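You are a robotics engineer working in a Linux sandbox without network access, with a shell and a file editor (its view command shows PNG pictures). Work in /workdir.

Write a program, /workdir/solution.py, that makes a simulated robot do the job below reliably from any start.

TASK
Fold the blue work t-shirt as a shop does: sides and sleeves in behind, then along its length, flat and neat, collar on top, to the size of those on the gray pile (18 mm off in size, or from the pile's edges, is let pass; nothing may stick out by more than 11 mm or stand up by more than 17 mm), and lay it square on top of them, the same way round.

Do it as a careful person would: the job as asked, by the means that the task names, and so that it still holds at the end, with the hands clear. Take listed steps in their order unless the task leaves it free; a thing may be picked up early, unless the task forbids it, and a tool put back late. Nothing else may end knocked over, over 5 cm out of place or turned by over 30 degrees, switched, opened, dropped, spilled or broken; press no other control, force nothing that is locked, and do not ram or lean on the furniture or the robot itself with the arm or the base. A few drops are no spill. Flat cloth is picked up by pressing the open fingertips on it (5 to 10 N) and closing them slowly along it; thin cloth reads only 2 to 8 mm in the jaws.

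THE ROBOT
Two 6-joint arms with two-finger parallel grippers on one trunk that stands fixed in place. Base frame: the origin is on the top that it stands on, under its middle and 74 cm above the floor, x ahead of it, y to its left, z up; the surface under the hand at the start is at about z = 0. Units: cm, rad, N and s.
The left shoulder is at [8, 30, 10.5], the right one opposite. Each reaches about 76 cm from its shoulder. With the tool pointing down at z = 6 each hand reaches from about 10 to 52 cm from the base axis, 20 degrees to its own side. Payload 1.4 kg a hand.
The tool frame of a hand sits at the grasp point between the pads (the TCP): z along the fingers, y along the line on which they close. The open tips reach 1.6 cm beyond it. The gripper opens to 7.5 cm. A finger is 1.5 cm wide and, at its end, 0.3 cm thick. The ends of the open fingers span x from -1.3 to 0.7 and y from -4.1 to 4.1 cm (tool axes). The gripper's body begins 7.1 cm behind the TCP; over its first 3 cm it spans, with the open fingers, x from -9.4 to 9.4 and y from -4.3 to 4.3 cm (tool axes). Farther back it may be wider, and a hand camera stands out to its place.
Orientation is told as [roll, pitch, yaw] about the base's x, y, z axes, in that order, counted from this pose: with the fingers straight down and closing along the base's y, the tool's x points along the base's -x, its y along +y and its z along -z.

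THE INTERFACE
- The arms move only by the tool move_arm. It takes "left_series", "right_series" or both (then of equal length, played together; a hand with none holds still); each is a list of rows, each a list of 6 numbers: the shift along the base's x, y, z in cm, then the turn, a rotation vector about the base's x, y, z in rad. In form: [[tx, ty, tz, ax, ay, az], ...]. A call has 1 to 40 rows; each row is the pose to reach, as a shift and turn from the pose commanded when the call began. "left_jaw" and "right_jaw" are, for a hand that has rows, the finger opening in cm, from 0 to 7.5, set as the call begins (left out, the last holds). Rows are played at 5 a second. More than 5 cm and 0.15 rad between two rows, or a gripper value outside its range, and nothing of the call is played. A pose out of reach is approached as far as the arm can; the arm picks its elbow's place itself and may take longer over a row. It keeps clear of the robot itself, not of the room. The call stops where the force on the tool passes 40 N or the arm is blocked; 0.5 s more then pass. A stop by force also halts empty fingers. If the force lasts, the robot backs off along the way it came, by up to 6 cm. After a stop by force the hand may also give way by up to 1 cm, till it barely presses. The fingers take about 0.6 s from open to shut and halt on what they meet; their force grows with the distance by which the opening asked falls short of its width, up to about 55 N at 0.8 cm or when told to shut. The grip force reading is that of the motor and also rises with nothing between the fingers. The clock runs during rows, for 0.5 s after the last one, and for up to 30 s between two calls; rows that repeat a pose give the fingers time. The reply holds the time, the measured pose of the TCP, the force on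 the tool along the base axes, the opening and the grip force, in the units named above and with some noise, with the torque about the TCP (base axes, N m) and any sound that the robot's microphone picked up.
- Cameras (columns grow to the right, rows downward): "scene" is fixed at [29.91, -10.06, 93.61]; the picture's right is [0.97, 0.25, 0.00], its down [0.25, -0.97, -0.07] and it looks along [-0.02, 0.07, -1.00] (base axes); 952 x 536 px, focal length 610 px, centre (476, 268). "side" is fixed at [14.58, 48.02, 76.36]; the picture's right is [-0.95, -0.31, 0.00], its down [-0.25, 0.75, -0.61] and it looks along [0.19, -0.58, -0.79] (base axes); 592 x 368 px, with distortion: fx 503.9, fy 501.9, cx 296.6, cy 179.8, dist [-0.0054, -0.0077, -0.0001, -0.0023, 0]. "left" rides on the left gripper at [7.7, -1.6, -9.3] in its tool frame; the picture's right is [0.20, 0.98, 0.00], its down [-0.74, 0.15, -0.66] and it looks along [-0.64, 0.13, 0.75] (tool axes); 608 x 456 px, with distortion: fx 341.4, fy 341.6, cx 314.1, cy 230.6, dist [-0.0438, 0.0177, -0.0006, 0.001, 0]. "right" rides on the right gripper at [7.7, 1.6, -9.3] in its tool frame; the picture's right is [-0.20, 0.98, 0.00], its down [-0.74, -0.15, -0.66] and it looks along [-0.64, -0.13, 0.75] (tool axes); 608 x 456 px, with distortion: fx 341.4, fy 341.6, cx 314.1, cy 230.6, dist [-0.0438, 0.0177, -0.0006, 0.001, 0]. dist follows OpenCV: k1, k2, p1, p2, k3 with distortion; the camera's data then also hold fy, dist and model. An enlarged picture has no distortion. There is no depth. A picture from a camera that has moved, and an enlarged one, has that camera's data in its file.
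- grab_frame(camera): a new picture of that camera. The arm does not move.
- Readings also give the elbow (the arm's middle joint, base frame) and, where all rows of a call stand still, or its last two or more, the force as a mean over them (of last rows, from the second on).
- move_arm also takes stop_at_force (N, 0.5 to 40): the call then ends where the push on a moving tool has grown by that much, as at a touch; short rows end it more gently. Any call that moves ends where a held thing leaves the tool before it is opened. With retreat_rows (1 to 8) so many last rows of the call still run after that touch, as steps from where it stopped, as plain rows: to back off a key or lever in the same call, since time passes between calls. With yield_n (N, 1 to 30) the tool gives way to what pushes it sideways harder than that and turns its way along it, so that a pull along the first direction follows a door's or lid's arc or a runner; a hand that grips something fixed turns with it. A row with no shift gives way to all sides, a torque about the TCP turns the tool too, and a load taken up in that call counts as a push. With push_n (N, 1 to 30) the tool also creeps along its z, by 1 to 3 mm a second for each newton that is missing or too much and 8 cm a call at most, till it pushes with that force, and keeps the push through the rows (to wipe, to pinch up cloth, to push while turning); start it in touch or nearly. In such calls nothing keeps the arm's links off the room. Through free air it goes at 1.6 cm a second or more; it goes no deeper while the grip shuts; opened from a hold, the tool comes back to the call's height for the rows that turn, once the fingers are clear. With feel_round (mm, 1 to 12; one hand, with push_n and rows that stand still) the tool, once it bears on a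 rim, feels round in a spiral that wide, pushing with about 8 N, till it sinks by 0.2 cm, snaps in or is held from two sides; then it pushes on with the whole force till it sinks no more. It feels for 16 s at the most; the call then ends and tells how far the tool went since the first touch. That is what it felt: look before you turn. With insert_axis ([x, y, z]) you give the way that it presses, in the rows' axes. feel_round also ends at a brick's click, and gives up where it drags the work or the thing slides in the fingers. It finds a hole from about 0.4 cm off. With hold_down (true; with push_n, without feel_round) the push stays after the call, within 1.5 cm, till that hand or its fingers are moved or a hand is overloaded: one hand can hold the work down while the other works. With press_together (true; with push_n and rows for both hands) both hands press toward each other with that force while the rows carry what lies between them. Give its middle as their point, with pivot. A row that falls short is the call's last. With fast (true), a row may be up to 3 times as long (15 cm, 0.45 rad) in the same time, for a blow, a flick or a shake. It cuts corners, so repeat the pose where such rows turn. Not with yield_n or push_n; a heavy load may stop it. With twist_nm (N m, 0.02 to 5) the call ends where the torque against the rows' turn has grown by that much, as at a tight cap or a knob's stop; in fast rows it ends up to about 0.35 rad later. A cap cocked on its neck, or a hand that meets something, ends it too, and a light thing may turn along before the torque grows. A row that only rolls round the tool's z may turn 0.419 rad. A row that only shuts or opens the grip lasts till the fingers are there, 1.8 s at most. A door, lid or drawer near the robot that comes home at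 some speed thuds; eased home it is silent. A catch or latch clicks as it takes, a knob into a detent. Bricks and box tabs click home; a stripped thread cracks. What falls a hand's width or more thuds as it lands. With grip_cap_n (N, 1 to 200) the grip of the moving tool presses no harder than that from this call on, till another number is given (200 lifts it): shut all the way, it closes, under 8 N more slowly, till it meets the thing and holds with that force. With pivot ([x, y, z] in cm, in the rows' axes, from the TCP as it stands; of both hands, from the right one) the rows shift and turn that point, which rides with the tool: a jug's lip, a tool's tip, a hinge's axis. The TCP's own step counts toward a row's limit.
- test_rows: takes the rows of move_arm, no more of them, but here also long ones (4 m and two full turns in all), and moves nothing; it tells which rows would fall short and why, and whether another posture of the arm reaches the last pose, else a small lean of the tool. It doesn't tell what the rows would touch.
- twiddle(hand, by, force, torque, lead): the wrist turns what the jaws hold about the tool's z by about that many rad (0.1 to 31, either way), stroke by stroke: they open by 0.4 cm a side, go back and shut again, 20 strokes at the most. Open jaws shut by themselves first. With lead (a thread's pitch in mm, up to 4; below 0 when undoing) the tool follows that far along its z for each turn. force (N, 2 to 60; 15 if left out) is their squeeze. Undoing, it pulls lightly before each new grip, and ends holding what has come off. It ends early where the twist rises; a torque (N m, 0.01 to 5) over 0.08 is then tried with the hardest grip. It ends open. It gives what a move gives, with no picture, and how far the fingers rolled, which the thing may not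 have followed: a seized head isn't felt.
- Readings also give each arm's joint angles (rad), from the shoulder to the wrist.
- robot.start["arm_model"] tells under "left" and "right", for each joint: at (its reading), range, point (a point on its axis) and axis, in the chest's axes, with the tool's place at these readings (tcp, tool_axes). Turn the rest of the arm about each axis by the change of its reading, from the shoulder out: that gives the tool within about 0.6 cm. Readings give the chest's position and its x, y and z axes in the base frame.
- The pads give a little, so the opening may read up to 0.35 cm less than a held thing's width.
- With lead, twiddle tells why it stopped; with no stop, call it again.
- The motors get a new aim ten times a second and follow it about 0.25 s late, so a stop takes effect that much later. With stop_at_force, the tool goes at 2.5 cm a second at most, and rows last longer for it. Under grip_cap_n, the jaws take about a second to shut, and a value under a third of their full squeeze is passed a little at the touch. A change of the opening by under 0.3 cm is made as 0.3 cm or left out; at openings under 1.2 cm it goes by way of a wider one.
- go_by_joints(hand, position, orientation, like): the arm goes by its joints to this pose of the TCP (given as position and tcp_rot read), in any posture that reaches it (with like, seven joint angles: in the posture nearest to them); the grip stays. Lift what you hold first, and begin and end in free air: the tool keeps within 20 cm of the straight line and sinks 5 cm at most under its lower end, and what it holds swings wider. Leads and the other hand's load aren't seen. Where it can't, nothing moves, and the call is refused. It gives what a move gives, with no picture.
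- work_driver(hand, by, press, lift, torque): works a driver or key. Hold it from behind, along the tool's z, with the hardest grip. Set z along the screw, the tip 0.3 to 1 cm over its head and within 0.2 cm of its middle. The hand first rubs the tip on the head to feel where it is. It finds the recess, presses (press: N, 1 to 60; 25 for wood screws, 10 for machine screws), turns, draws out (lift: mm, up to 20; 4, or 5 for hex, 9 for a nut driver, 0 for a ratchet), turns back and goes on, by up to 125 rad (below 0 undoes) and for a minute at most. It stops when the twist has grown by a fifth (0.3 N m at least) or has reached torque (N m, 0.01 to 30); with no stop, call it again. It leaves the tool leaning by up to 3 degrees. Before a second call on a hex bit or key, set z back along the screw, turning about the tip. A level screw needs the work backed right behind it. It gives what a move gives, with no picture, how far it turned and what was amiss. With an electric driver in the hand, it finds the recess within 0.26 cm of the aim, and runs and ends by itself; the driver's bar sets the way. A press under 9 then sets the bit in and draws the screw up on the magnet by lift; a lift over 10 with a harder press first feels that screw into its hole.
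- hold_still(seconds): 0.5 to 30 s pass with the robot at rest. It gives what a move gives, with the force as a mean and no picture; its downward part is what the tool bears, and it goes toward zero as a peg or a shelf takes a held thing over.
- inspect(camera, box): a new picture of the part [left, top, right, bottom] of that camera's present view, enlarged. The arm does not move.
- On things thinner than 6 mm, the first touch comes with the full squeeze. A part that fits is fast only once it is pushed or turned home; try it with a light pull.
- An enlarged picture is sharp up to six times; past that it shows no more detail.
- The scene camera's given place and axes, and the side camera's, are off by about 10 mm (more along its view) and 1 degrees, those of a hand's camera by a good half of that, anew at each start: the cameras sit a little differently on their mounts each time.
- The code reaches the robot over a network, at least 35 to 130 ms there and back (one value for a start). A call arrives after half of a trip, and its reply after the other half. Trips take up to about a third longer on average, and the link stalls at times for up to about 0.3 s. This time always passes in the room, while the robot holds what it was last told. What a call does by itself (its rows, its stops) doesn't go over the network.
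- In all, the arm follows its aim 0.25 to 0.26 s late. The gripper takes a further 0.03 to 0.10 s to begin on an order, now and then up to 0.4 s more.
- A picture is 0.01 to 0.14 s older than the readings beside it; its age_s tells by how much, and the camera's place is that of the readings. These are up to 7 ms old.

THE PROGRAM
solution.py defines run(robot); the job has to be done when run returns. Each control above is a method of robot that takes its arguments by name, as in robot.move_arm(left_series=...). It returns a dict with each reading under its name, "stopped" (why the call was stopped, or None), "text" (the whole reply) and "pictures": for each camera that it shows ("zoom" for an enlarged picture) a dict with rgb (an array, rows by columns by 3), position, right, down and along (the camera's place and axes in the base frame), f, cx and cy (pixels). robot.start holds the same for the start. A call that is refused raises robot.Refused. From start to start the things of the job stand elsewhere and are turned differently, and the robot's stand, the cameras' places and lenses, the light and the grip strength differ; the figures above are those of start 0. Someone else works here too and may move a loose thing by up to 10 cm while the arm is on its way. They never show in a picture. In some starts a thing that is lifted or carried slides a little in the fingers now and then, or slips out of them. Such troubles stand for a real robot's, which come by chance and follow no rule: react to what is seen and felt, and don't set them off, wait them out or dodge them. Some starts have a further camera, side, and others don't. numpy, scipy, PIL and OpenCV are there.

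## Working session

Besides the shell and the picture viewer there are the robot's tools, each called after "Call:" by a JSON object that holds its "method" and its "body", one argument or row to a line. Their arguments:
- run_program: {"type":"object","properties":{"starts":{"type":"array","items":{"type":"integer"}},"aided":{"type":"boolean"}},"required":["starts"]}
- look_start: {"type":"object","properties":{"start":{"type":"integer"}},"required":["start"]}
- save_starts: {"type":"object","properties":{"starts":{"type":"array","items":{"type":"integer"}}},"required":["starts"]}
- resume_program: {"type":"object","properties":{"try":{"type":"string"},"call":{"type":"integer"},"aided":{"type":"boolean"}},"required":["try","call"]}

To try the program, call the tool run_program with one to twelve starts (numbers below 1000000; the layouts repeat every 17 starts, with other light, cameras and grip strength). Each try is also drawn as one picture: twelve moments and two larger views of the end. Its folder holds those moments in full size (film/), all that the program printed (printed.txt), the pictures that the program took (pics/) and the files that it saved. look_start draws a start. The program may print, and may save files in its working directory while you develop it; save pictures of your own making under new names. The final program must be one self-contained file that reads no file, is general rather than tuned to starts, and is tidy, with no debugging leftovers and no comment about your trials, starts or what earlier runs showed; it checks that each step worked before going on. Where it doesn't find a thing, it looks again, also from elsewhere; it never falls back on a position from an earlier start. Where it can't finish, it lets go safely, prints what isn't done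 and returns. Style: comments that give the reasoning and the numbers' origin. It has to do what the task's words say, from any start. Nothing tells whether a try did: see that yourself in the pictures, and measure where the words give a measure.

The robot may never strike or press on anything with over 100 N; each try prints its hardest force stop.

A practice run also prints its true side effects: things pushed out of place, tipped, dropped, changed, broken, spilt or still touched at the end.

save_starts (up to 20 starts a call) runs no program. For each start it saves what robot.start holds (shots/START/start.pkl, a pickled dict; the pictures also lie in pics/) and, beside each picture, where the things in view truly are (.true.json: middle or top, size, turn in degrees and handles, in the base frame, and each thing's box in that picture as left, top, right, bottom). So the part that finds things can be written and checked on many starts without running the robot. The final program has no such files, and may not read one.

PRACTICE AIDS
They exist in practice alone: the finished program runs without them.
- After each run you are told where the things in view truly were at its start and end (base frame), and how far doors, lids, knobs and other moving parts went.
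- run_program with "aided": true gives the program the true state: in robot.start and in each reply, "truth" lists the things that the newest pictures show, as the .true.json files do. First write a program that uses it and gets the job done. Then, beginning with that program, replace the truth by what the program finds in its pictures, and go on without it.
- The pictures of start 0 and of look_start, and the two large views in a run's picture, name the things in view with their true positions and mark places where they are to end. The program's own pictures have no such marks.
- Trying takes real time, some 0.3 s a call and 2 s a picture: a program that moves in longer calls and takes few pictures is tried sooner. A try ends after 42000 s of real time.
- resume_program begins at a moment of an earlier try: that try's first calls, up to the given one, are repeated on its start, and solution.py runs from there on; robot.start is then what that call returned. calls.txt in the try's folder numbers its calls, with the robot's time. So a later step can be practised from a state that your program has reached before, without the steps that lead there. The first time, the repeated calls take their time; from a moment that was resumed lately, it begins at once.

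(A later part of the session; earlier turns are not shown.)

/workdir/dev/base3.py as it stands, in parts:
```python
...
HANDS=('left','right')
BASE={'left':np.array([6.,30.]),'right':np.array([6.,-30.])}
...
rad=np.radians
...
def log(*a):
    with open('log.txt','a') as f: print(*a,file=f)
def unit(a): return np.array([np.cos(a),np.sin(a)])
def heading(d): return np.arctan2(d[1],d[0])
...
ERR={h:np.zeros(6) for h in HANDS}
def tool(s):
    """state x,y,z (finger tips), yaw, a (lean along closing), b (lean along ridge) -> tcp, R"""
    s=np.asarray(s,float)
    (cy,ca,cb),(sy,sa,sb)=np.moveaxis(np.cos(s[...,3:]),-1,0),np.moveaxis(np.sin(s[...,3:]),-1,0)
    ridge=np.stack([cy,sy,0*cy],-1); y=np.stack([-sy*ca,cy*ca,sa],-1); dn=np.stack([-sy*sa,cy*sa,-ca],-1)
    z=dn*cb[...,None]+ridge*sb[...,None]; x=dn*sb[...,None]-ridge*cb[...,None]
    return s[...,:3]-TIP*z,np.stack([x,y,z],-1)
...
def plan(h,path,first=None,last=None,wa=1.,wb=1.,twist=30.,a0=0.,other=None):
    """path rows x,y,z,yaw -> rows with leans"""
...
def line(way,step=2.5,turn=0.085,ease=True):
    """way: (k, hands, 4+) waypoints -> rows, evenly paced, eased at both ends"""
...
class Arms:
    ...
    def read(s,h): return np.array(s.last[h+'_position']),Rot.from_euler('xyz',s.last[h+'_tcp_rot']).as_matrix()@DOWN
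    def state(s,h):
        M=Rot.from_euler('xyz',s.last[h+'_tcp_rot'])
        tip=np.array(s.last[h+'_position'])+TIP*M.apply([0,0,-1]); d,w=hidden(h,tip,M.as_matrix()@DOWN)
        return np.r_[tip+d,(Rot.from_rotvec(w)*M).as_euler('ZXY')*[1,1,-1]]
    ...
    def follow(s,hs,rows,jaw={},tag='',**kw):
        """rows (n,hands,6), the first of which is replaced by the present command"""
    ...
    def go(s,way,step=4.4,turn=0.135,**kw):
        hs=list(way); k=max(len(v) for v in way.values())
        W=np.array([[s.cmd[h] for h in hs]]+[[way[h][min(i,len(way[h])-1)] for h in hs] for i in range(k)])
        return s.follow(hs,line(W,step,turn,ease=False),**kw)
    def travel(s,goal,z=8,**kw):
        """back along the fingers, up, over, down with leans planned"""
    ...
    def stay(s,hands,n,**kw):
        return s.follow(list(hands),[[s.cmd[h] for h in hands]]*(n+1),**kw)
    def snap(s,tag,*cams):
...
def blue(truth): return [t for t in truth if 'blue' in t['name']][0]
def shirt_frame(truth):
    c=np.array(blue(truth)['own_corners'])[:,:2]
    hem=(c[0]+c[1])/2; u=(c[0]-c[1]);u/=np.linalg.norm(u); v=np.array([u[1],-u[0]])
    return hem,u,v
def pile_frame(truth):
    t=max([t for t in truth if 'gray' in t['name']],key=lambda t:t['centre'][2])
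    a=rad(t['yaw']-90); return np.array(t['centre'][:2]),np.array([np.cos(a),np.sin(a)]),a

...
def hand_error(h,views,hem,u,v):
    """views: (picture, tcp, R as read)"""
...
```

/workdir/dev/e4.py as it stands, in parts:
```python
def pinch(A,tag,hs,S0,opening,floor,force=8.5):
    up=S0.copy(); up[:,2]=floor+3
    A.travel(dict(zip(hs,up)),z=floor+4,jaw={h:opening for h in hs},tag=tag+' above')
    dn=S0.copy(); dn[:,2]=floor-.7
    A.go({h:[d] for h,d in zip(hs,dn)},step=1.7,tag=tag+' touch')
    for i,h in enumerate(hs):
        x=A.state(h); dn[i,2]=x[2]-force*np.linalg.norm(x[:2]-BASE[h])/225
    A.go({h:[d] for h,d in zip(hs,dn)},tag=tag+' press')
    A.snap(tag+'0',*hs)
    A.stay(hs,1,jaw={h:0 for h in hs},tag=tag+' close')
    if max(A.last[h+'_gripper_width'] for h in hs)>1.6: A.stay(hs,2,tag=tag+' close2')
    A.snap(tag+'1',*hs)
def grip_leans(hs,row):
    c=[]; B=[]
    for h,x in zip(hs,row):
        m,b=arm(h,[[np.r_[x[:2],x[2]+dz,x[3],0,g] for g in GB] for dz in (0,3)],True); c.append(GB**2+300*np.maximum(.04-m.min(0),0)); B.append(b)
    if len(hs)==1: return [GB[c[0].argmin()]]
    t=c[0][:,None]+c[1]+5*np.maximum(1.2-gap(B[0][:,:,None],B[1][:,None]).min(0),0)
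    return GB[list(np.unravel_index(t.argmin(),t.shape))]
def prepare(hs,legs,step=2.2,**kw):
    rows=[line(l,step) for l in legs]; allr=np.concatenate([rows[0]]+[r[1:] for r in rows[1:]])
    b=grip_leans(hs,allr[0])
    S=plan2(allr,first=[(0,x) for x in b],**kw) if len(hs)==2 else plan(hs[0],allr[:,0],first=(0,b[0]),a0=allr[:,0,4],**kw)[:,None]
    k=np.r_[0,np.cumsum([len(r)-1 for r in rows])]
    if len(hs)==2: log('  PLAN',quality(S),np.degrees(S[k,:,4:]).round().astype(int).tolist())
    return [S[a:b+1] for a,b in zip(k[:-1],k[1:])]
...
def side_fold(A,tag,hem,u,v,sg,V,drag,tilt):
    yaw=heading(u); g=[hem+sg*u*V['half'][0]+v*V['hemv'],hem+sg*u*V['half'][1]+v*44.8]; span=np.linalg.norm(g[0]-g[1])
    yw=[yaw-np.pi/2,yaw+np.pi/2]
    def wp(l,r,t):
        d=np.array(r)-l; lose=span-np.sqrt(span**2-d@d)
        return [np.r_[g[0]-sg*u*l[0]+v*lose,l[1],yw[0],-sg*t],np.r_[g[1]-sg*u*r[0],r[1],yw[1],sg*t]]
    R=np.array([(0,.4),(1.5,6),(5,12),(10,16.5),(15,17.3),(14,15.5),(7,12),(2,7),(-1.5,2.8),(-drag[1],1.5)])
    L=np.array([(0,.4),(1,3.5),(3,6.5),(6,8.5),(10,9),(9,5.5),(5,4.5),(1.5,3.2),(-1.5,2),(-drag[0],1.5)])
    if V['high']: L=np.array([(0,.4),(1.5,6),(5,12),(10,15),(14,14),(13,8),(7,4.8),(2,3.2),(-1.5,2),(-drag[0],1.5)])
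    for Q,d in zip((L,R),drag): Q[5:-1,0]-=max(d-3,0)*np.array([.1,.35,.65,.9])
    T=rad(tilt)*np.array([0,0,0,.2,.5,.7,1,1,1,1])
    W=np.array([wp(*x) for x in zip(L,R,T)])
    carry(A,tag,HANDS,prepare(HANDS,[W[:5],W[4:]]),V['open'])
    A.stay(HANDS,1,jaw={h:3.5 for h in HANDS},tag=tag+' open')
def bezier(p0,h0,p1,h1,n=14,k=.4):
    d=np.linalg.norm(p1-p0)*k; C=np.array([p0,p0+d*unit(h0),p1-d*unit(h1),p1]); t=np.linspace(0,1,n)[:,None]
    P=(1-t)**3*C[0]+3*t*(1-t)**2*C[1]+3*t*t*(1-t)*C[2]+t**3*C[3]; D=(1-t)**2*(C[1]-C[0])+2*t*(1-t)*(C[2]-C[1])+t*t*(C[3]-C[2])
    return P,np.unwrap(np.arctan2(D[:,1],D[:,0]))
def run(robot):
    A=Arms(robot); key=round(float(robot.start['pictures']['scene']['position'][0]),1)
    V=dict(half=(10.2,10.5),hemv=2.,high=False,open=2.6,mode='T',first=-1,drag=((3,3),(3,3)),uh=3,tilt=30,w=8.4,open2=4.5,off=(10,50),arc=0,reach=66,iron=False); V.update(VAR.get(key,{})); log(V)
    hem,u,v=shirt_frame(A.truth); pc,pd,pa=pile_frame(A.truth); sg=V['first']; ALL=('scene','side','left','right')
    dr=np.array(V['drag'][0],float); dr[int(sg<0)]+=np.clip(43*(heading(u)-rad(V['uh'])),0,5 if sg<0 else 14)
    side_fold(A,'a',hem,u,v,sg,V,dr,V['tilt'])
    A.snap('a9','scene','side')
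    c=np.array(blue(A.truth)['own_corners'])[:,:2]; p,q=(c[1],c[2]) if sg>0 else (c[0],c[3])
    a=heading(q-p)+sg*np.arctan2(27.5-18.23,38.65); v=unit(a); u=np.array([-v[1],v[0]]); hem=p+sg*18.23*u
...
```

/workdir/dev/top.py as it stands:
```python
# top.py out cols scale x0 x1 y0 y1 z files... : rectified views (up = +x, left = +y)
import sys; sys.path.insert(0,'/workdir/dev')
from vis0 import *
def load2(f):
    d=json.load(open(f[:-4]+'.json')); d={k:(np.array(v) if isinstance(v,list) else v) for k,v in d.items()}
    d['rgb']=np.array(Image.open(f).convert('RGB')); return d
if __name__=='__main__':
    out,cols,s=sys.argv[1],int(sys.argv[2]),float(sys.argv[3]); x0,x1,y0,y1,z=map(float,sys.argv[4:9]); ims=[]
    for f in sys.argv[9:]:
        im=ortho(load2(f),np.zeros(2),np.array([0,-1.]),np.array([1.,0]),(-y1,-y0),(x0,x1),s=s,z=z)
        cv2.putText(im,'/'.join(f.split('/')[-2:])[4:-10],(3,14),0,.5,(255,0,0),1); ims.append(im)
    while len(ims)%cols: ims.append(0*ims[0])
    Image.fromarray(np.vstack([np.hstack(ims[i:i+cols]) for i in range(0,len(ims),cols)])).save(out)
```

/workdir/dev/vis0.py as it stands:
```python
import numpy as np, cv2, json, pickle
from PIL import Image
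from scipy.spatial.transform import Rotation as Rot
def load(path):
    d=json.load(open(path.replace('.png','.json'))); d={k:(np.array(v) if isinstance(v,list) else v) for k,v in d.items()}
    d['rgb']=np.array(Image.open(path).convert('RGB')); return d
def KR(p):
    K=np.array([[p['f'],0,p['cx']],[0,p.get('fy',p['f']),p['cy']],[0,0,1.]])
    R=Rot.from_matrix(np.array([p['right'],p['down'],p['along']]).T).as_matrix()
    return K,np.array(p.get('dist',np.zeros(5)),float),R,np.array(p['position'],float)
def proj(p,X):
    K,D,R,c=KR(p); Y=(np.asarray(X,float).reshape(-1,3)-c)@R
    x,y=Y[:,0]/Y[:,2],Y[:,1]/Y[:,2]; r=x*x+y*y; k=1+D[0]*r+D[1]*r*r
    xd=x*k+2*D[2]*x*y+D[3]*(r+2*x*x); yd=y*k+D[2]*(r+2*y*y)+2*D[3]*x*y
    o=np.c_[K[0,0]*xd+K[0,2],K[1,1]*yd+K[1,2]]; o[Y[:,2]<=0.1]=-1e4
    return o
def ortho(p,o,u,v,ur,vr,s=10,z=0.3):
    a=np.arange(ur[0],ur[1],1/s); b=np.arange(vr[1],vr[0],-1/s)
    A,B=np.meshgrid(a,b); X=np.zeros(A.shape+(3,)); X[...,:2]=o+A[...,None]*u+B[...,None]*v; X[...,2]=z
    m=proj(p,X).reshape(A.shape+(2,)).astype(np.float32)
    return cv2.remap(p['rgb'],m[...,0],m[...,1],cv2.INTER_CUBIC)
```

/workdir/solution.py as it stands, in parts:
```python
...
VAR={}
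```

```bash
cd /workdir; python3 - <<'E'
s=open('dev/e4.py').read()
head=s[:s.index("def run(robot)")]
head=head.replace("""    A.snap(tag+'0',*hs)
    A.stay(hs,1,jaw={h:0 for h in hs},tag=tag+' close')
    if max(A.last[h+'_gripper_width'] for h in hs)>1.6: A.stay(hs,2,tag=tag+' close2')
""","""    A.snap(tag+'0',*hs)
    if A.V['close']=='rows': A.follow(hs,np.linspace(dn,dn-[0,0,.1,0,0,0],6),jaw={h:0 for h in hs},tag=tag+' close')
    elif A.V['close']=='cap': A.stay(hs,1,jaw={h:0 for h in hs},tag=tag+' close',grip_cap_n=40)
    elif A.V['close']=='still': A.stay(hs,5,jaw={h:0 for h in hs},tag=tag+' close')
    else: A.stay(hs,1,jaw={h:0 for h in hs},tag=tag+' close')
    if max(A.last[h+'_gripper_width'] for h in hs)>1.6: A.stay(hs,2,tag=tag+' close2')
""")
head=head.replace("L=np.array([(0,.4),(1,3.5),(3,6.5),(6,8.5),(10,9),(9,5.5),","L=np.array([(0,.4),(1,3.5),(3,6.5),(6,18.7-V['half'][0]),(20.2-V['half'][0],19.2-V['half'][0]),(19.2-V['half'][0],15.7-V['half'][0]),")
open('dev/c6.py','w').write(head)
E
cat > dev/e6.py <<'E'
def quick(S,speed):
    d=np.r_[0,np.cumsum(np.maximum(np.linalg.norm(np.diff(S[...,:3],axis=0),axis=-1)/(speed/5),np.linalg.norm(np.diff(S[...,3:],axis=0),axis=-1)/.36).max(1))]
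    n=int(np.ceil(d[-1]))+1; w=np.ones(n); w[[0,-1]]=.5; t=np.r_[0,np.cumsum(w)]/w.sum()*d[-1]
    return np.stack([np.interp(t,d,c) for c in S.reshape(len(S),-1).T],1).reshape((n+1,)+S.shape[1:])
def drag_path(g,f,pc,pa,V,z0):
    w=V['w']; diag=np.arctan2(w,11.5); LQ=20+.3*(V['zd']-6); goal=pc+unit(pa)*10.9+w*unit(pa+np.pi/2)
    P,H=bezier(g-LQ*unit(f+diag),f+diag,goal-LQ*unit(pa+diag),pa+diag,k=.3)
    W=np.array([np.r_[p+LQ*unit(h),0,h,0] for p,h in zip(P,H)])
    for p in W:
        d=p[:2]-BASE['left']; p[:2]=BASE['left']+d*max(1,17/np.linalg.norm(d))
    W[0,:2]=g; s=np.r_[0,np.cumsum(np.linalg.norm(np.diff(W[:,:2],axis=0),axis=1))]
    W[:,2]=np.interp(s,[0,7,s[-1]-14,s[-1]],[z0,V['zd'],V['zd'],6]); return W
def run(robot):
    A=Arms(robot); key=round(float(robot.start['pictures']['scene']['position'][0]),1)
    V=A.V=dict(half=(9.6,10.6),hemv=4.,high=False,open=4.,grip='N',end='T',tilt=30,w=8.2,open2=6.,off=(10,50),k=6,h0=13,H=13,speed=12,zd=12,close='rows',pend=False); V.update(VAR.get(key,{})); log(V)
    hem,u,v=shirt_frame(A.truth); pc,pd,pa=pile_frame(A.truth); ALL=('scene','side','left','right'); y=heading(u)
    A.travel({h:plan(h,[np.r_[hem+p*v,13,y+rad(a)]])[0] for h,(p,a) in zip(HANDS,((6,-60),(38,60)))},z=12,jaw={h:4 for h in HANDS})
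    for h,p in A.snap('v','left','right').items():
        if p is None: continue
        x,q=hand_error(h,[(p,*A.read(h))],hem,u,v); log('ERR',h,x[:3],np.degrees(x[3:6]),x[6:9],q)
        old=A.state(h); ERR[h][3:]=x[3:6]; A.cmd[h]+=A.state(h)-old
    side_fold(A,'a',hem,u,v,1,V,(3+np.clip(32-hem[0],0,10),3),V['tilt'])
    A.snap('a9','scene','side')
    c=np.array(blue(A.truth)['own_corners'])[:,:2]; p,q=c[1],c[2]
    a=heading(q-p)+np.arctan2(27.5-18.23,38.65); v=unit(a); u=np.array([-v[1],v[0]]); hem=p+18.23*u
    side_fold(A,'b',hem,u,v,-1,V,(3+np.clip(hem[0]-36,0,4),3),V['tilt'])
    A.travel({'left':[24,27,8,rad(-20),0,0],'right':[38,-40,8,rad(60),0,0]},z=8,tag='b park'); A.snap('b9','scene','side')
    t=blue(A.truth); C=np.array(t['corners'])[:,:2]; neck=np.array(t['neck'][:2])
    hem=C[np.argsort(C@v)[:2]].mean(0); a=heading(neck-hem); v=unit(a); u=np.array([-v[1],v[0]])
    mid=neck-24.2*v; f0=heading(-v); w=V['w']; off=rad(V['off']); k,h0,H=V['k'],V['h0'],V['H']; Lf=22
    def both(s,z):
        c=mid-s*v; r=(w-.4*min(1,(z-.5)/6+abs(s)))*u
        if V['grip']=='N': return [np.r_[c-r,z,f0-np.pi/2+off[0],0],np.r_[c+r,z,f0-np.pi/2+off[1],0]]
        return [np.r_[c+r,z,f0-np.pi/2-rad(15),0],np.r_[c-r,z,f0-np.pi/2,0]]
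    rise=[(0,.5),(-.25*k,.5*h0),(-k,h0)]; d=np.sqrt(Lf**2-h0**2); sh=d-k; t0=np.arctan2(h0,d); ze=11 if V['end']=='T' else 7; t1=np.pi-np.arcsin(ze/Lf)
    if V['pend']: sh=4-k; flip=[(-k,h0),(1-k,19),(sh,22.5),(sh+6,22),(sh+13,18),(sh+19,12),(sh+21,7)]
    else: flip=[(sh-r*np.cos(t),r*np.sin(t)) for t in np.linspace(t0,t1,9) for r in [min(Lf,np.interp(t,[t0,np.pi/2,t1],[h0,H,H])/np.sin(t))]]
    last=[flip[-1],(flip[-1][0]+2,11)] if V['end']=='T' else [flip[-1],(sh+23,3.5),(sh+25,2.2)]
    log('flip',np.round(flip+last).tolist(),'end',mid-last[-1][0]*v)
    fast=V['speed']>25; parts=[rise,flip,last] if V['speed']>15 else [rise,flip[:4],flip[3:7],flip[6:],last]
    legs=prepare(HANDS,[[both(*c) for c in l] for l in parts],twist=10); hs=list(HANDS)
    pinch(A,'c',hs,legs[0][0],V['open2'],.5)
    for j,S in enumerate(legs):
        if j==1 and V['speed']>15: A.follow(hs,quick(S,V['speed']),tag=f'c leg{j}',**({'fast':True} if fast else {}))
        else: A.follow(hs,S,tag=f'c leg{j}')
        A.snap(f'c{j+2}',*ALL)
    if V['end']=='T':
        A.stay(['right'],1,jaw={'right':4.5},tag='c open')
        x=A.cmd['right'].copy(); y=x.copy(); y[:3]-=7*tool(x)[1][:,2]; z=y.copy(); z[:2]-=14*unit(heading(x[:2]-BASE['right'])); z[2]=15
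        A.go({'right':[y,z]},tag='c away'); A.snap('c9',*ALL)
        x=A.cmd['left']; W=drag_path(x[:2],f0,pc,pa,V,x[2]); W[:,3]+=x[3]-W[0,3]; first=x[4:]
    else:
        A.stay(HANDS,1,jaw={h:4.5 for h in HANDS},tag='c open')
        A.travel({'left':[24,40,11,rad(30),0,0],'right':[34,-26,10,rad(50),0,0]},z=10,tag='c park'); A.snap('c9','scene','side')
        C=np.array(blue(A.truth)['corners'])[:,:2]; g=mid-(last[-1][0]-.8)*v-u*(w-.6)
        W=drag_path(g,f0,pc,pa,V,4); W[:,3]-=np.pi/2; W=np.vstack([W[0]*[1,1,.25,1,1],W]); first=(0,grip_leans(['left'],W[:1])[0])
        pinch(A,'d',['left'],np.r_[W[0,:4],first][None],5.5,1.)
    W[:,3]=np.maximum(W[:,3],[heading(p[:2]-BASE['left'])-rad(108) for p in W])
    S=plan('left',line(W[:,None],2.2,ease=False)[:,0],first=first,twist=10); n=len(S); cut=[0,n//4,n//2,n-5,n-1]
    for j in range(4):
        Q=S[cut[j]:cut[j+1]+1].copy()
        if j==3 and hasattr(A,'pile'):
            a=rad(A.pile[1]-90); goal=np.array(A.pile[0][:2])+unit(a)*10.9+w*unit(a+np.pi/2); Q[:,:2]+=np.linspace(0,1,len(Q))[:,None]*(goal-Q[-1,:2]); Q=plan('left',Q,first=Q[0,4:],twist=10)
        A.follow(['left'],Q[:,None],tag=f'd leg{j}'); A.snap(f'd{j+2}','left','right','side','scene')
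    A.stay(['left'],1,jaw={'left':5},tag='open')
    A.travel({'left':plan('left',[np.r_[pc-pd*14,24,pa]])[0],'right':np.r_[42,8,7,rad(75),0,rad(25)]},z=13,jaw={h:7.5 for h in HANDS},tag='view'); A.snap('e0','left','right','side')
    A.travel({'left':plan('left',[np.r_[pc+[-4,16],24,rad(-60)]])[0]},z=14,tag='park'); A.snap('e1','left','side','scene')
E
cat > /tmp/mk.py <<'E'
import sys; sys.path.insert(0,'/workdir/dev'); from mk import mk
R=dict(end='R')
mk(['base3.py','c6.py','e6.py'],{
0:dict(k=7,h0=13,H=11,zd=14),
1:dict(R,grip='M',k=13,h0=16,H=16,close='still'),
2:dict(h0=13,H=13,speed=55,half=(9.,10.6),zd=16),
4:dict(R,grip='M',k=10,h0=15,H=20,speed=60,zd=16),
5:dict(k=7,h0=14,H=20,speed=60,close='cap'),
7:dict(R,grip='M',k=13,h0=16,H=15,speed=55,zd=9,half=(9.,10.6)),
8:dict(R,k=7,h0=18,H=18,speed=24,zd=14,close='cap'),
9:dict(k=7,h0=15,H=17,speed=24,off=(10,30),close='still'),
10:dict(R,k=2,h0=12,pend=True,speed=60),
12:dict(R,grip='M',k=15,h0=16,H=8,half=(9.,10.6)),
13:dict(R,grip='M',k=6,h0=12,pend=True,speed=45,zd=16,half=(10.2,10.6)),
16:dict(R,k=7,h0=18,H=18,speed=45,off=(10,30))})
E
python3 /tmp/mk.py; timeout 300 python3 dev/fake.py 0 1 2 4 5 7 8 9 10 12 13 16; grep -h ^flip /tmp/f{0,1,2,4,5,7,8,9,10,12,13,16}/log.txt | sed 's/\.0//g'
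```

```text
[0, 1, 2, 4, 5, 7, 8, 9, 10, 12, 13, 16]
0 t 79 cpu 1.2
1 t 87 cpu 1.5 
    !! view L -0.01@1:3 R 0.08@7:3 gap 21.8@13 n 15
2 t 73 cpu 1.1 
    !! c above L -0.02@10:3 R 0.33@0:3 gap 1.5@10 n 11
4 t 81 cpu 1.4
5 t 70 cpu 0.9
7 t 80 cpu 1.4
8 t 78 cpu 1.2
9 t 74 cpu 1.0
10 t 80 cpu 1.0 
    !! c above L -0.17@10:3 R 0.33@0:3 gap 1.0@10 n 11 
    !! c touch L -0.15@0:3 R 0.50@0:8 gap 1.6@0 n 3
12 t 87 cpu 1.3
13 t 80 cpu 1.2
16 t 80 cpu 1.1
flip [[-7, 13], [0, 12], [5, 12], [9, 11], [11, 11], [14, 11], [18, 11], [22, 11], [30, 11], [30, 11], [32, 11]] end [30.76 21.  ]
flip [[-13, 16], [-7, 16], [-2, 16], [2, 16], [6, 16], [11, 16], [17, 16], [21, 12], [23, 7], [23, 7], [25, 4], [27, 2]] end [31.72 18.19]
flip [[-6, 13], [1, 13], [6, 13], [9, 13], [12, 13], [16, 13], [20, 13], [25, 13], [31, 11], [31, 11], [33, 11]] end [31.57 19.14]
flip [[-10, 15], [-4, 17], [0, 18], [5, 20], [10, 20], [16, 20], [21, 16], [24, 12], [27, 7], [27, 7], [29, 4], [31, 2]] end [313 16.73]
flip [[-7, 14], [-2, 16], [3, 17], [7, 19], [12, 20], [17, 20], [22, 19], [26, 15], [29, 11], [29, 11], [31, 11]] end [30.9  19.88]
flip [[-13, 16], [-7, 16], [-2, 15], [2, 15], [6, 15], [10, 15], [16, 15], [21, 12], [23, 7], [23, 7], [25, 4], [27, 2]] end [32.47 12.4 ]
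flip [[-7, 18], [-2, 18], [3, 18], [7, 18], [12, 18], [17, 18], [21, 16], [24, 12], [27, 7], [27, 7], [29, 4], [31, 2]] end [31.42 20.61]
flip [[-7, 15], [-1, 16], [3, 16], [7, 17], [11, 17], [15, 17], [20, 17], [25, 15], [28, 11], [28, 11], [30, 11]] end [314 19.65]
flip [[-2, 12], [-1, 19], [2, 22], [8, 22], [15, 18], [21, 12], [23, 7], [23, 7], [25, 4], [27, 2]] end [328 12.52]
flip [[-15, 16], [-7, 13], [-3, 11], [0, 8], [2, 8], [4, 8], [7, 8], [12, 8], [21, 7], [21, 7], [23, 4], [25, 2]] end [32.89 15.29]
flip [[-6, 12], [-5, 19], [-2, 22], [4, 22], [11, 18], [17, 12], [19, 7], [19, 7], [21, 4], [23, 2]] end [31.67 14.81]
flip [[-7, 18], [-2, 18], [3, 18], [7, 18], [12, 18], [17, 18], [21, 16], [24, 12], [27, 7], [27, 7], [29, 4], [31, 2]] end [31.22 20.32]
```

```bash
cd /workdir; sed -i "s/^10:dict(R,k=2/10:dict(R,grip='M',k=2/; s/^13:dict(R,grip='M',k=6/13:dict(R,k=4/" /tmp/mk.py; python3 /tmp/mk.py; timeout 300 python3 dev/fake.py 10 13
```

```text
[0, 1, 2, 4, 5, 7, 8, 9, 10, 12, 13, 16]
10 t 81 cpu 1.3
13 t 80 cpu 0.9
```

Call:
{"method": "run_program", "body": {
  "starts": [0,1,2,4,5,7,8,9,10,12,13,16],
  "aided": true
}}

```text
start 0: the program ran to its end; ended at 94 s after 106 calls; force stops 0; side effects: none; picture: runs/007_start0/film.png
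truly, at the start (base frame, cm): blue work t-shirt middle [35.4, -9.2, 0.2], its own corners (two of the hem, then the upper outer ends) [[45.9, 20.8, 0.2], [10.8, 10.8, 0.3], [12.5, -28.9, 0.3], [65.3, -13.8, 0.3]], the middle of its top edge [41.6, -30.7, 0.2], 100% lying open; folded gray t-shirt middle [43.9, 37.5, 3.1], turned 80.0 degrees; folded gray t-shirt middle [43.0, 37.9, 1.0], turned 78.0 degrees; white wash tub middle [7.0, -56.0, 3.5], turned 90.0 degrees
truly, at the end (base frame, cm): blue work t-shirt middle [44.1, 46.9, 3.7], its own corners (two of the hem, then the upper outer ends) [[34.5, 48.0, 0.2], [40.7, 53.8, 0.2], [39.3, 52.3, 2.9], [44.8, 50.6, 3.4]], the middle of its top edge [38.0, 57.8, 0.2], 29% lying open; folded gray t-shirt middle [45.0, 36.0, 3.1], turned 61.0 degrees; folded gray t-shirt middle [43.5, 37.3, 1.0], turned 73.0 degrees

start 1: the program ran to its end; ended at 107 s after 110 calls; force stops 0; side effects: none; picture: runs/007_start1/film.png
truly, at the start (base frame, cm): blue work t-shirt middle [33.9, -8.8, 0.2], its own corners (two of the hem, then the upper outer ends) [[42.9, 21.7, 0.2], [8.3, 10.0, 0.3], [11.9, -29.5, 0.3], [63.9, -12.0, 0.3]], the middle of its top edge [41.0, -30.0, 0.2], 100% lying open; folded gray t-shirt middle [43.7, 41.5, 3.1], turned 109.0 degrees; folded gray t-shirt middle [42.8, 40.2, 1.0], turned 106.0 degrees; white wash tub middle [7.0, -56.0, 3.5], turned 90.0 degrees
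truly, at the end (base frame, cm): blue work t-shirt middle [42.2, 47.1, 5.1], its own corners (two of the hem, then the upper outer ends) [[32.2, 39.5, 4.5], [35.2, 45.5, 4.9], [36.2, 49.2, 5.6], [35.8, 47.1, 5.8]], the middle of its top edge [32.9, 52.5, 0.9], 28% lying open; folded gray t-shirt middle [44.3, 41.9, 3.1], turned 105.0 degrees; folded gray t-shirt middle [43.0, 40.4, 1.0], turned 105.0 degrees

start 2: the program ran to its end; ended at 84 s after 96 calls; force stops 0; side effects: none; picture: runs/007_start2/film.png
truly, at the start (base frame, cm): blue work t-shirt middle [38.2, -10.4, 0.2], its own corners (two of the hem, then the upper outer ends) [[52.4, 18.0, 0.2], [16.4, 12.6, 0.3], [13.0, -27.0, 0.3], [67.2, -18.9, 0.3]], the middle of its top edge [41.5, -32.5, 0.2], 100% lying open; folded gray t-shirt middle [48.3, 37.5, 3.1], turned 97.0 degrees; folded gray t-shirt middle [47.1, 36.5, 1.0], turned 94.0 degrees; white wash tub middle [7.0, -56.0, 3.5], turned 90.0 degrees
truly, at the end (base frame, cm): blue work t-shirt middle [44.9, 45.9, 4.3], its own corners (two of the hem, then the upper outer ends) [[35.8, 41.4, 1.7], [38.8, 49.5, 1.7], [38.0, 47.6, 3.4], [39.9, 50.1, 2.4]], the middle of its top edge [34.8, 53.5, 0.6], 27% lying open; folded gray t-shirt middle [49.7, 36.8, 3.1], turned 77.0 degrees; folded gray t-shirt middle [48.2, 37.1, 1.0], turned 87.0 degrees

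start 4: the program ran to its end; ended at 95 s after 100 calls; force stops 0; side effects: none; picture: runs/007_start4/film.png
truly, at the start (base frame, cm): blue work t-shirt middle [36.7, -12.1, 0.2], its own corners (two of the hem, then the upper outer ends) [[48.0, 17.6, 0.2], [12.6, 8.6, 0.3], [13.3, -31.1, 0.3], [66.4, -17.6, 0.3]], the middle of its top edge [42.3, -33.8, 0.2], 100% lying open; folded gray t-shirt middle [45.8, 37.7, 3.1], turned 83.0 degrees; folded gray t-shirt middle [44.9, 38.1, 1.0], turned 80.0 degrees; white wash tub middle [7.0, -56.0, 3.5], turned 90.0 degrees
truly, at the end (base frame, cm): blue work t-shirt middle [46.4, 47.6, 4.3], its own corners (two of the hem, then the upper outer ends) [[35.7, 48.9, 4.1], [44.3, 57.5, 0.5], [39.0, 50.5, 2.4], [38.2, 49.5, 4.1]], the middle of its top edge [37.3, 50.6, 2.3], 23% lying open; folded gray t-shirt middle [45.9, 37.7, 3.1], turned 82.0 degrees; folded gray t-shirt middle [44.9, 38.1, 1.0], turned 80.0 degrees

start 5: the program ran to its end; ended at 77 s after 96 calls; force stops 0; side effects: none; picture: runs/007_start5/film.png
truly, at the start (base frame, cm): blue work t-shirt middle [35.9, -9.4, 0.2], its own corners (two of the hem, then the upper outer ends) [[46.1, 20.7, 0.2], [11.1, 10.5, 0.3], [13.0, -29.2, 0.2], [65.7, -13.9, 0.3]], the middle of its top edge [42.1, -30.9, 0.2], 100% lying open; folded gray t-shirt middle [41.1, 38.7, 3.1], turned 102.0 degrees; folded gray t-shirt middle [40.0, 37.4, 1.0], turned 99.0 degrees; white wash tub middle [7.0, -56.0, 3.5], turned 90.0 degrees
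truly, at the end (base frame, cm): blue work t-shirt middle [38.1, 45.1, 4.0], its own corners (two of the hem, then the upper outer ends) [[27.9, 40.0, 1.0], [31.8, 50.1, 1.8], [32.1, 51.3, 0.5], [32.9, 46.6, 3.4]], the middle of its top edge [27.8, 51.4, 0.2], 33% lying open; folded gray t-shirt middle [44.4, 38.3, 3.1], turned 72.0 degrees; folded gray t-shirt middle [40.9, 38.2, 1.0], turned 91.0 degrees

start 7: the program ran to its end; ended at 99 s after 100 calls; force stops 0; side effects: none; picture: runs/007_start7/film.png
truly, at the start (base frame, cm): blue work t-shirt middle [38.9, -11.7, 0.2], its own corners (two of the hem, then the upper outer ends) [[53.2, 16.7, 0.2], [17.1, 11.3, 0.3], [13.6, -28.2, 0.3], [67.9, -20.2, 0.3]], the middle of its top edge [42.2, -33.9, 0.2], 100% lying open; folded gray t-shirt middle [44.1, 41.0, 3.1], turned 109.0 degrees; folded gray t-shirt middle [43.2, 39.7, 1.0], turned 106.0 degrees; white wash tub middle [7.0, -56.0, 3.5], turned 90.0 degrees
truly, at the end (base frame, cm): blue work t-shirt middle [43.8, 44.1, 5.1], its own corners (two of the hem, then the upper outer ends) [[36.3, 36.7, 5.1], [34.1, 43.6, 5.1], [37.7, 42.1, 5.3], [35.3, 43.1, 5.3]], the middle of its top edge [31.5, 45.3, 4.3], 29% lying open; folded gray t-shirt middle [44.1, 41.0, 3.1], turned 109.0 degrees; folded gray t-shirt middle [43.2, 39.7, 1.0], turned 106.0 degrees

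start 8: the program ran to its end; ended at 89 s after 100 calls; force stops 0; side effects: none; picture: runs/007_start8/film.png
truly, at the start (base frame, cm): blue work t-shirt middle [36.9, -7.3, 0.2], its own corners (two of the hem, then the upper outer ends) [[50.5, 21.4, 0.2], [14.5, 15.2, 0.3], [11.9, -24.4, 0.3], [66.0, -15.2, 0.3]], the middle of its top edge [40.6, -29.4, 0.2], 100% lying open; folded gray t-shirt middle [44.6, 41.4, 3.1], turned 118.0 degrees; folded gray t-shirt middle [44.0, 40.6, 1.0], turned 116.0 degrees; white wash tub middle [7.0, -56.0, 3.5], turned 90.0 degrees
truly, at the end (base frame, cm): blue work t-shirt middle [42.1, 44.7, 5.1], its own corners (two of the hem, then the upper outer ends) [[33.3, 34.9, 4.3], [33.0, 46.7, 5.1], [33.9, 46.3, 5.2], [33.5, 36.7, 4.3]], the middle of its top edge [29.8, 46.6, 2.9], 31% lying open; folded gray t-shirt middle [44.6, 41.6, 3.1], turned 118.0 degrees; folded gray t-shirt middle [44.0, 40.8, 1.0], turned 115.0 degrees

start 9: the program ran to its end; ended at 84 s after 96 calls; force stops 0; side effects: none; picture: runs/007_start9/film.png
truly, at the start (base frame, cm): blue work t-shirt middle [34.9, -9.5, 0.2], its own corners (two of the hem, then the upper outer ends) [[44.6, 20.8, 0.2], [9.7, 9.9, 0.3], [12.4, -29.7, 0.3], [64.8, -13.4, 0.3]], the middle of its top edge [41.5, -30.9, 0.2], 100% lying open; folded gray t-shirt middle [39.1, 40.1, 3.1], turned 84.0 degrees; folded gray t-shirt middle [38.1, 40.4, 1.0], turned 81.0 degrees; white wash tub middle [7.0, -56.0, 3.5], turned 90.0 degrees
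truly, at the end (base frame, cm): blue work t-shirt middle [37.7, 50.1, 3.4], its own corners (two of the hem, then the upper outer ends) [[21.3, 43.9, 0.2], [35.9, 58.3, 0.2], [33.6, 59.5, 0.2], [33.2, 51.9, 3.7]], the middle of its top edge [27.6, 58.1, 0.2], 35% lying open; folded gray t-shirt middle [39.2, 40.1, 3.1], turned 83.0 degrees; folded gray t-shirt middle [38.2, 40.4, 1.0], turned 80.0 degrees

start 10: the program ran to its end; ended at 90 s after 100 calls; force stops 0; side effects: none; picture: runs/007_start10/film.png
truly, at the start (base frame, cm): blue work t-shirt middle [37.6, -11.6, 0.2], its own corners (two of the hem, then the upper outer ends) [[50.2, 17.5, 0.2], [14.5, 10.2, 0.3], [13.3, -29.5, 0.3], [67.0, -18.5, 0.3]], the middle of its top edge [42.1, -33.5, 0.2], 100% lying open; folded gray t-shirt middle [36.2, 38.5, 3.1], turned 68.0 degrees; folded gray t-shirt middle [35.1, 38.1, 1.0], turned 65.0 degrees
truly, at the end (base frame, cm): blue work t-shirt middle [39.5, 44.1, 4.4], its own corners (two of the hem, then the upper outer ends) [[28.7, 43.6, 5.0], [38.0, 53.3, 1.7], [39.7, 50.9, 1.4], [32.2, 49.4, 3.6]], the middle of its top edge [33.9, 54.8, 0.2], 29% lying open; folded gray t-shirt middle [37.4, 37.1, 3.1], turned 49.0 degrees; folded gray t-shirt middle [36.0, 37.6, 1.0], turned 56.0 degrees

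start 12: the program ran to its end; ended at 100 s after 110 calls; force stops 0; side effects: none; picture: runs/007_start12/film.png
truly, at the start (base frame, cm): blue work t-shirt middle [39.0, -6.6, 0.2], its own corners (two of the hem, then the upper outer ends) [[53.0, 21.9, 0.2], [17.0, 16.2, 0.3], [13.9, -23.4, 0.3], [68.1, -14.9, 0.3]], the middle of its top edge [42.5, -28.7, 0.2], 100% lying open; folded gray t-shirt middle [41.9, 39.7, 3.1], turned 105.0 degrees; folded gray t-shirt middle [40.8, 38.4, 1.0], turned 102.0 degrees; white wash tub middle [7.0, -56.0, 3.5], turned 90.0 degrees
truly, at the end (base frame, cm): blue work t-shirt middle [42.1, 44.9, 4.8], its own corners (two of the hem, then the upper outer ends) [[32.0, 44.0, 2.4], [36.0, 50.2, 4.6], [35.5, 43.7, 5.6], [34.3, 45.3, 4.9]], the middle of its top edge [31.3, 48.0, 1.3], 28% lying open; folded gray t-shirt middle [45.4, 39.8, 3.1], turned 73.0 degrees; folded gray t-shirt middle [42.2, 39.5, 1.0], turned 91.0 degrees

start 13: the program ran to its end; ended at 102 s after 100 calls; force stops 0; side effects: none; picture: runs/007_start13/film.png
truly, at the start (base frame, cm): blue work t-shirt middle [38.6, -6.2, 0.2], its own corners (two of the hem, then the upper outer ends) [[53.8, 21.6, 0.2], [17.6, 17.6, 0.3], [12.7, -21.9, 0.3], [67.3, -15.7, 0.3]], the middle of its top edge [41.1, -28.5, 0.2], 100% lying open; folded gray t-shirt middle [45.8, 36.9, 3.1], turned 83.0 degrees; folded gray t-shirt middle [44.9, 37.2, 1.0], turned 80.0 degrees; white wash tub middle [7.0, -56.0, 3.5], turned 90.0 degrees
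truly, at the end (base frame, cm): blue work t-shirt middle [47.1, 43.8, 4.9], its own corners (two of the hem, then the upper outer ends) [[33.1, 42.9, 4.8], [43.5, 51.6, 0.8], [42.4, 47.9, 4.9], [37.9, 45.5, 4.7]], the middle of its top edge [38.8, 51.4, 0.2], 27% lying open; folded gray t-shirt middle [45.9, 36.8, 3.1], turned 82.0 degrees; folded gray t-shirt middle [44.9, 37.2, 1.0], turned 80.0 degrees

start 16: the program ran to its end; ended at 90 s after 100 calls; force stops 0; side effects: none; picture: runs/007_start16/film.png
truly, at the start (base frame, cm): blue work t-shirt middle [37.5, -7.6, 0.2], its own corners (two of the hem, then the upper outer ends) [[52.5, 20.3, 0.2], [16.3, 16.0, 0.3], [11.8, -23.4, 0.3], [66.3, -16.9, 0.3]], the middle of its top edge [40.2, -29.8, 0.2], 100% lying open; folded gray t-shirt middle [42.9, 43.2, 3.1], turned 116.0 degrees; folded gray t-shirt middle [42.2, 42.4, 1.0], turned 113.0 degrees; white wash tub middle [7.0, -56.0, 3.5], turned 90.0 degrees
truly, at the end (base frame, cm): blue work t-shirt middle [40.1, 48.0, 4.4], its own corners (two of the hem, then the upper outer ends) [[30.5, 43.6, 2.9], [31.1, 52.5, 2.8], [31.5, 50.2, 3.6], [35.9, 45.7, 4.7]], the middle of its top edge [30.0, 48.5, 1.1], 29% lying open; folded gray t-shirt middle [45.0, 44.1, 3.1], turned 100.0 degrees; folded gray t-shirt middle [42.9, 42.5, 1.0], turned 106.0 degrees
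```

```bash
cd /workdir; python3 dev/top.py /tmp/m.png 4 6 12 62 -38 40 1 runs/007_start{0,1,2,4,5,7,8,9,10,12,13,16}/b9_scene.jpg;  python3 dev/top.py /tmp/m2.png 4 9 12 54 -18 32 1.5 runs/007_start{0,1,2,4,5,7,8,9,10,12,13,16}/c9_scene.jpg; cat > dev/tr.py <<'E'
import sys,json,glob,re,numpy as np
# hem gap / top at tags
run=sys.argv[1]; tags=sys.argv[2:]
for d in sorted(glob.glob(f'/workdir/runs/{run}_start*'),key=lambda s:int(s.split('start')[1])):
    T={}; W=[]
    L=open(d+'/log.txt').read().split('\n')
    for i,l in enumerate(L):
        if l.startswith('  TRUTH'): T[l.split()[1]]=json.loads(l[l.index('{'):])
        if re.match(r'\[\d+\] \w+ close ',l): W.append(l.split()[1]+':'+'/'.join(re.search(r' w ([-\d.]+) g',x)[1][1:] for x in L[i+1:i+3] if ' w ' in x))
    o=[]
    for t in tags:
        if t in T: c=np.array(T[t]['own_corners']); o.append(f"{t} {np.linalg.norm(c[0]-c[1]):4.1f}/{np.linalg.norm(c[2]-c[3]):4.1f} z{T[t]['top_z']:4.1f}")
    print(d.split('start')[1].rjust(3),' '.join(W),'|',' | '.join(o))
E
python3 dev/tr.py 007 b9 c2 c3 c9 e1
```

```text
  0 a:.37/.37 b:.35/.37 c:.46/.46 | b9  7.0/ 6.8 z 2.4 | c2  7.1/ 6.4 z15.7 | c3  7.2/ 5.9 z13.8 | c9  6.6/ 6.0 z12.8 | e1  8.5/ 5.8 z 7.9
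  1 a:.42/.39 b:.36/.34 c:.47/.34 d:.55 | b9  6.8/ 3.6 z 2.4 | c2  9.6/ 4.0 z17.0 | c3  9.7/ 2.6 z17.4 | c9 10.1/ 2.5 z 4.2 | e1  6.7/ 2.1 z 9.5
  2 a:.39/.39 b:.35/.35 c:.47/.43 | b9  4.3/ 4.1 z 2.5 | c2  6.3/ 4.0 z16.1 | c3  8.7/ 3.9 z14.6 | c9  8.8/ 3.9 z12.2 | e1  8.6/ 3.3 z 9.1
  4 a:.41/.38 b:.36/.36 c:.56/.5 d:.71 | b9  8.3/ 5.4 z 2.5 | c2  9.6/ 5.4 z16.6 | c3 18.1/ 4.9 z10.1 | c9 18.2/ 5.0 z 4.8 | e1 12.7/ 2.1 z 8.4
  5 a:.3/.3 b:.33/.36 c:.51/.51 | b9  8.0/ 6.0 z 2.7 | c2  7.2/ 4.5 z16.2 | c3 11.0/ 6.7 z12.4 | c9 11.1/ 6.6 z12.0 | e1 10.9/ 5.6 z 8.2
  7 a:.41/.38 b:.36/.36 c:.36/.48 d:.84 | b9  4.1/ 5.9 z 2.4 | c2  5.7/ 5.9 z17.9 | c3  6.4/ 2.2 z 8.8 | c9  6.6/ 2.1 z 4.5 | e1  7.2/ 2.6 z 8.6
  8 a:.32/.32 b:.29/.29 c:.65/.42 d:.8 | b9  8.7/ 3.9 z 2.6 | c2  8.0/ 7.2 z19.9 | c3 12.2/ 9.5 z 9.2 | c9 12.6/ 9.6 z 5.2 | e1 11.8/ 9.7 z10.7
  9 a:.32/.32 b:.36/.36 c:.64/.6 | b9  8.8/ 4.3 z 2.2 | c2  8.9/ 3.3 z17.1 | c3 14.2/11.1 z13.5 | c9 14.6/10.9 z13.2 | e1 20.5/ 8.4 z 7.7
 10 a:.39/.39 b:.37/.35 c:.69/.55 d:.64 | b9  7.5/ 3.6 z 2.4 | c2  8.4/ 3.8 z13.7 | c3 10.5/ 7.9 z 9.3 | c9 10.3/ 7.7 z 4.9 | e1 13.8/ 8.0 z 8.9
 12 a:.42/.44 b:.34/.34 c:.65/.47 d:.68 | b9  5.1/ 6.6 z 2.1 | c2  6.6/ 5.4 z17.7 | c3  6.4/ 4.8 z 9.8 | c9  6.1/ 4.7 z 3.6 | e1  7.7/ 2.1 z 8.0
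 13 a:.39/.39 b:.42/.36 c:.51/.54 d:.69 | b9  8.0/ 2.9 z 2.8 | c2  7.1/ 3.2 z14.2 | c3 15.4/ 8.2 z 9.4 | c9 15.8/ 8.3 z 5.7 | e1 14.1/ 5.1 z 9.1
 16 a:.42/.38 b:.38/.35 c:.49/.53 d:.35 | b9  7.2/ 3.6 z 2.6 | c2  6.5/ 5.2 z19.3 | c3  7.7/ 6.6 z 8.8 | c9  8.3/ 6.6 z 4.1 | e1  8.9/ 6.4 z 8.2
```

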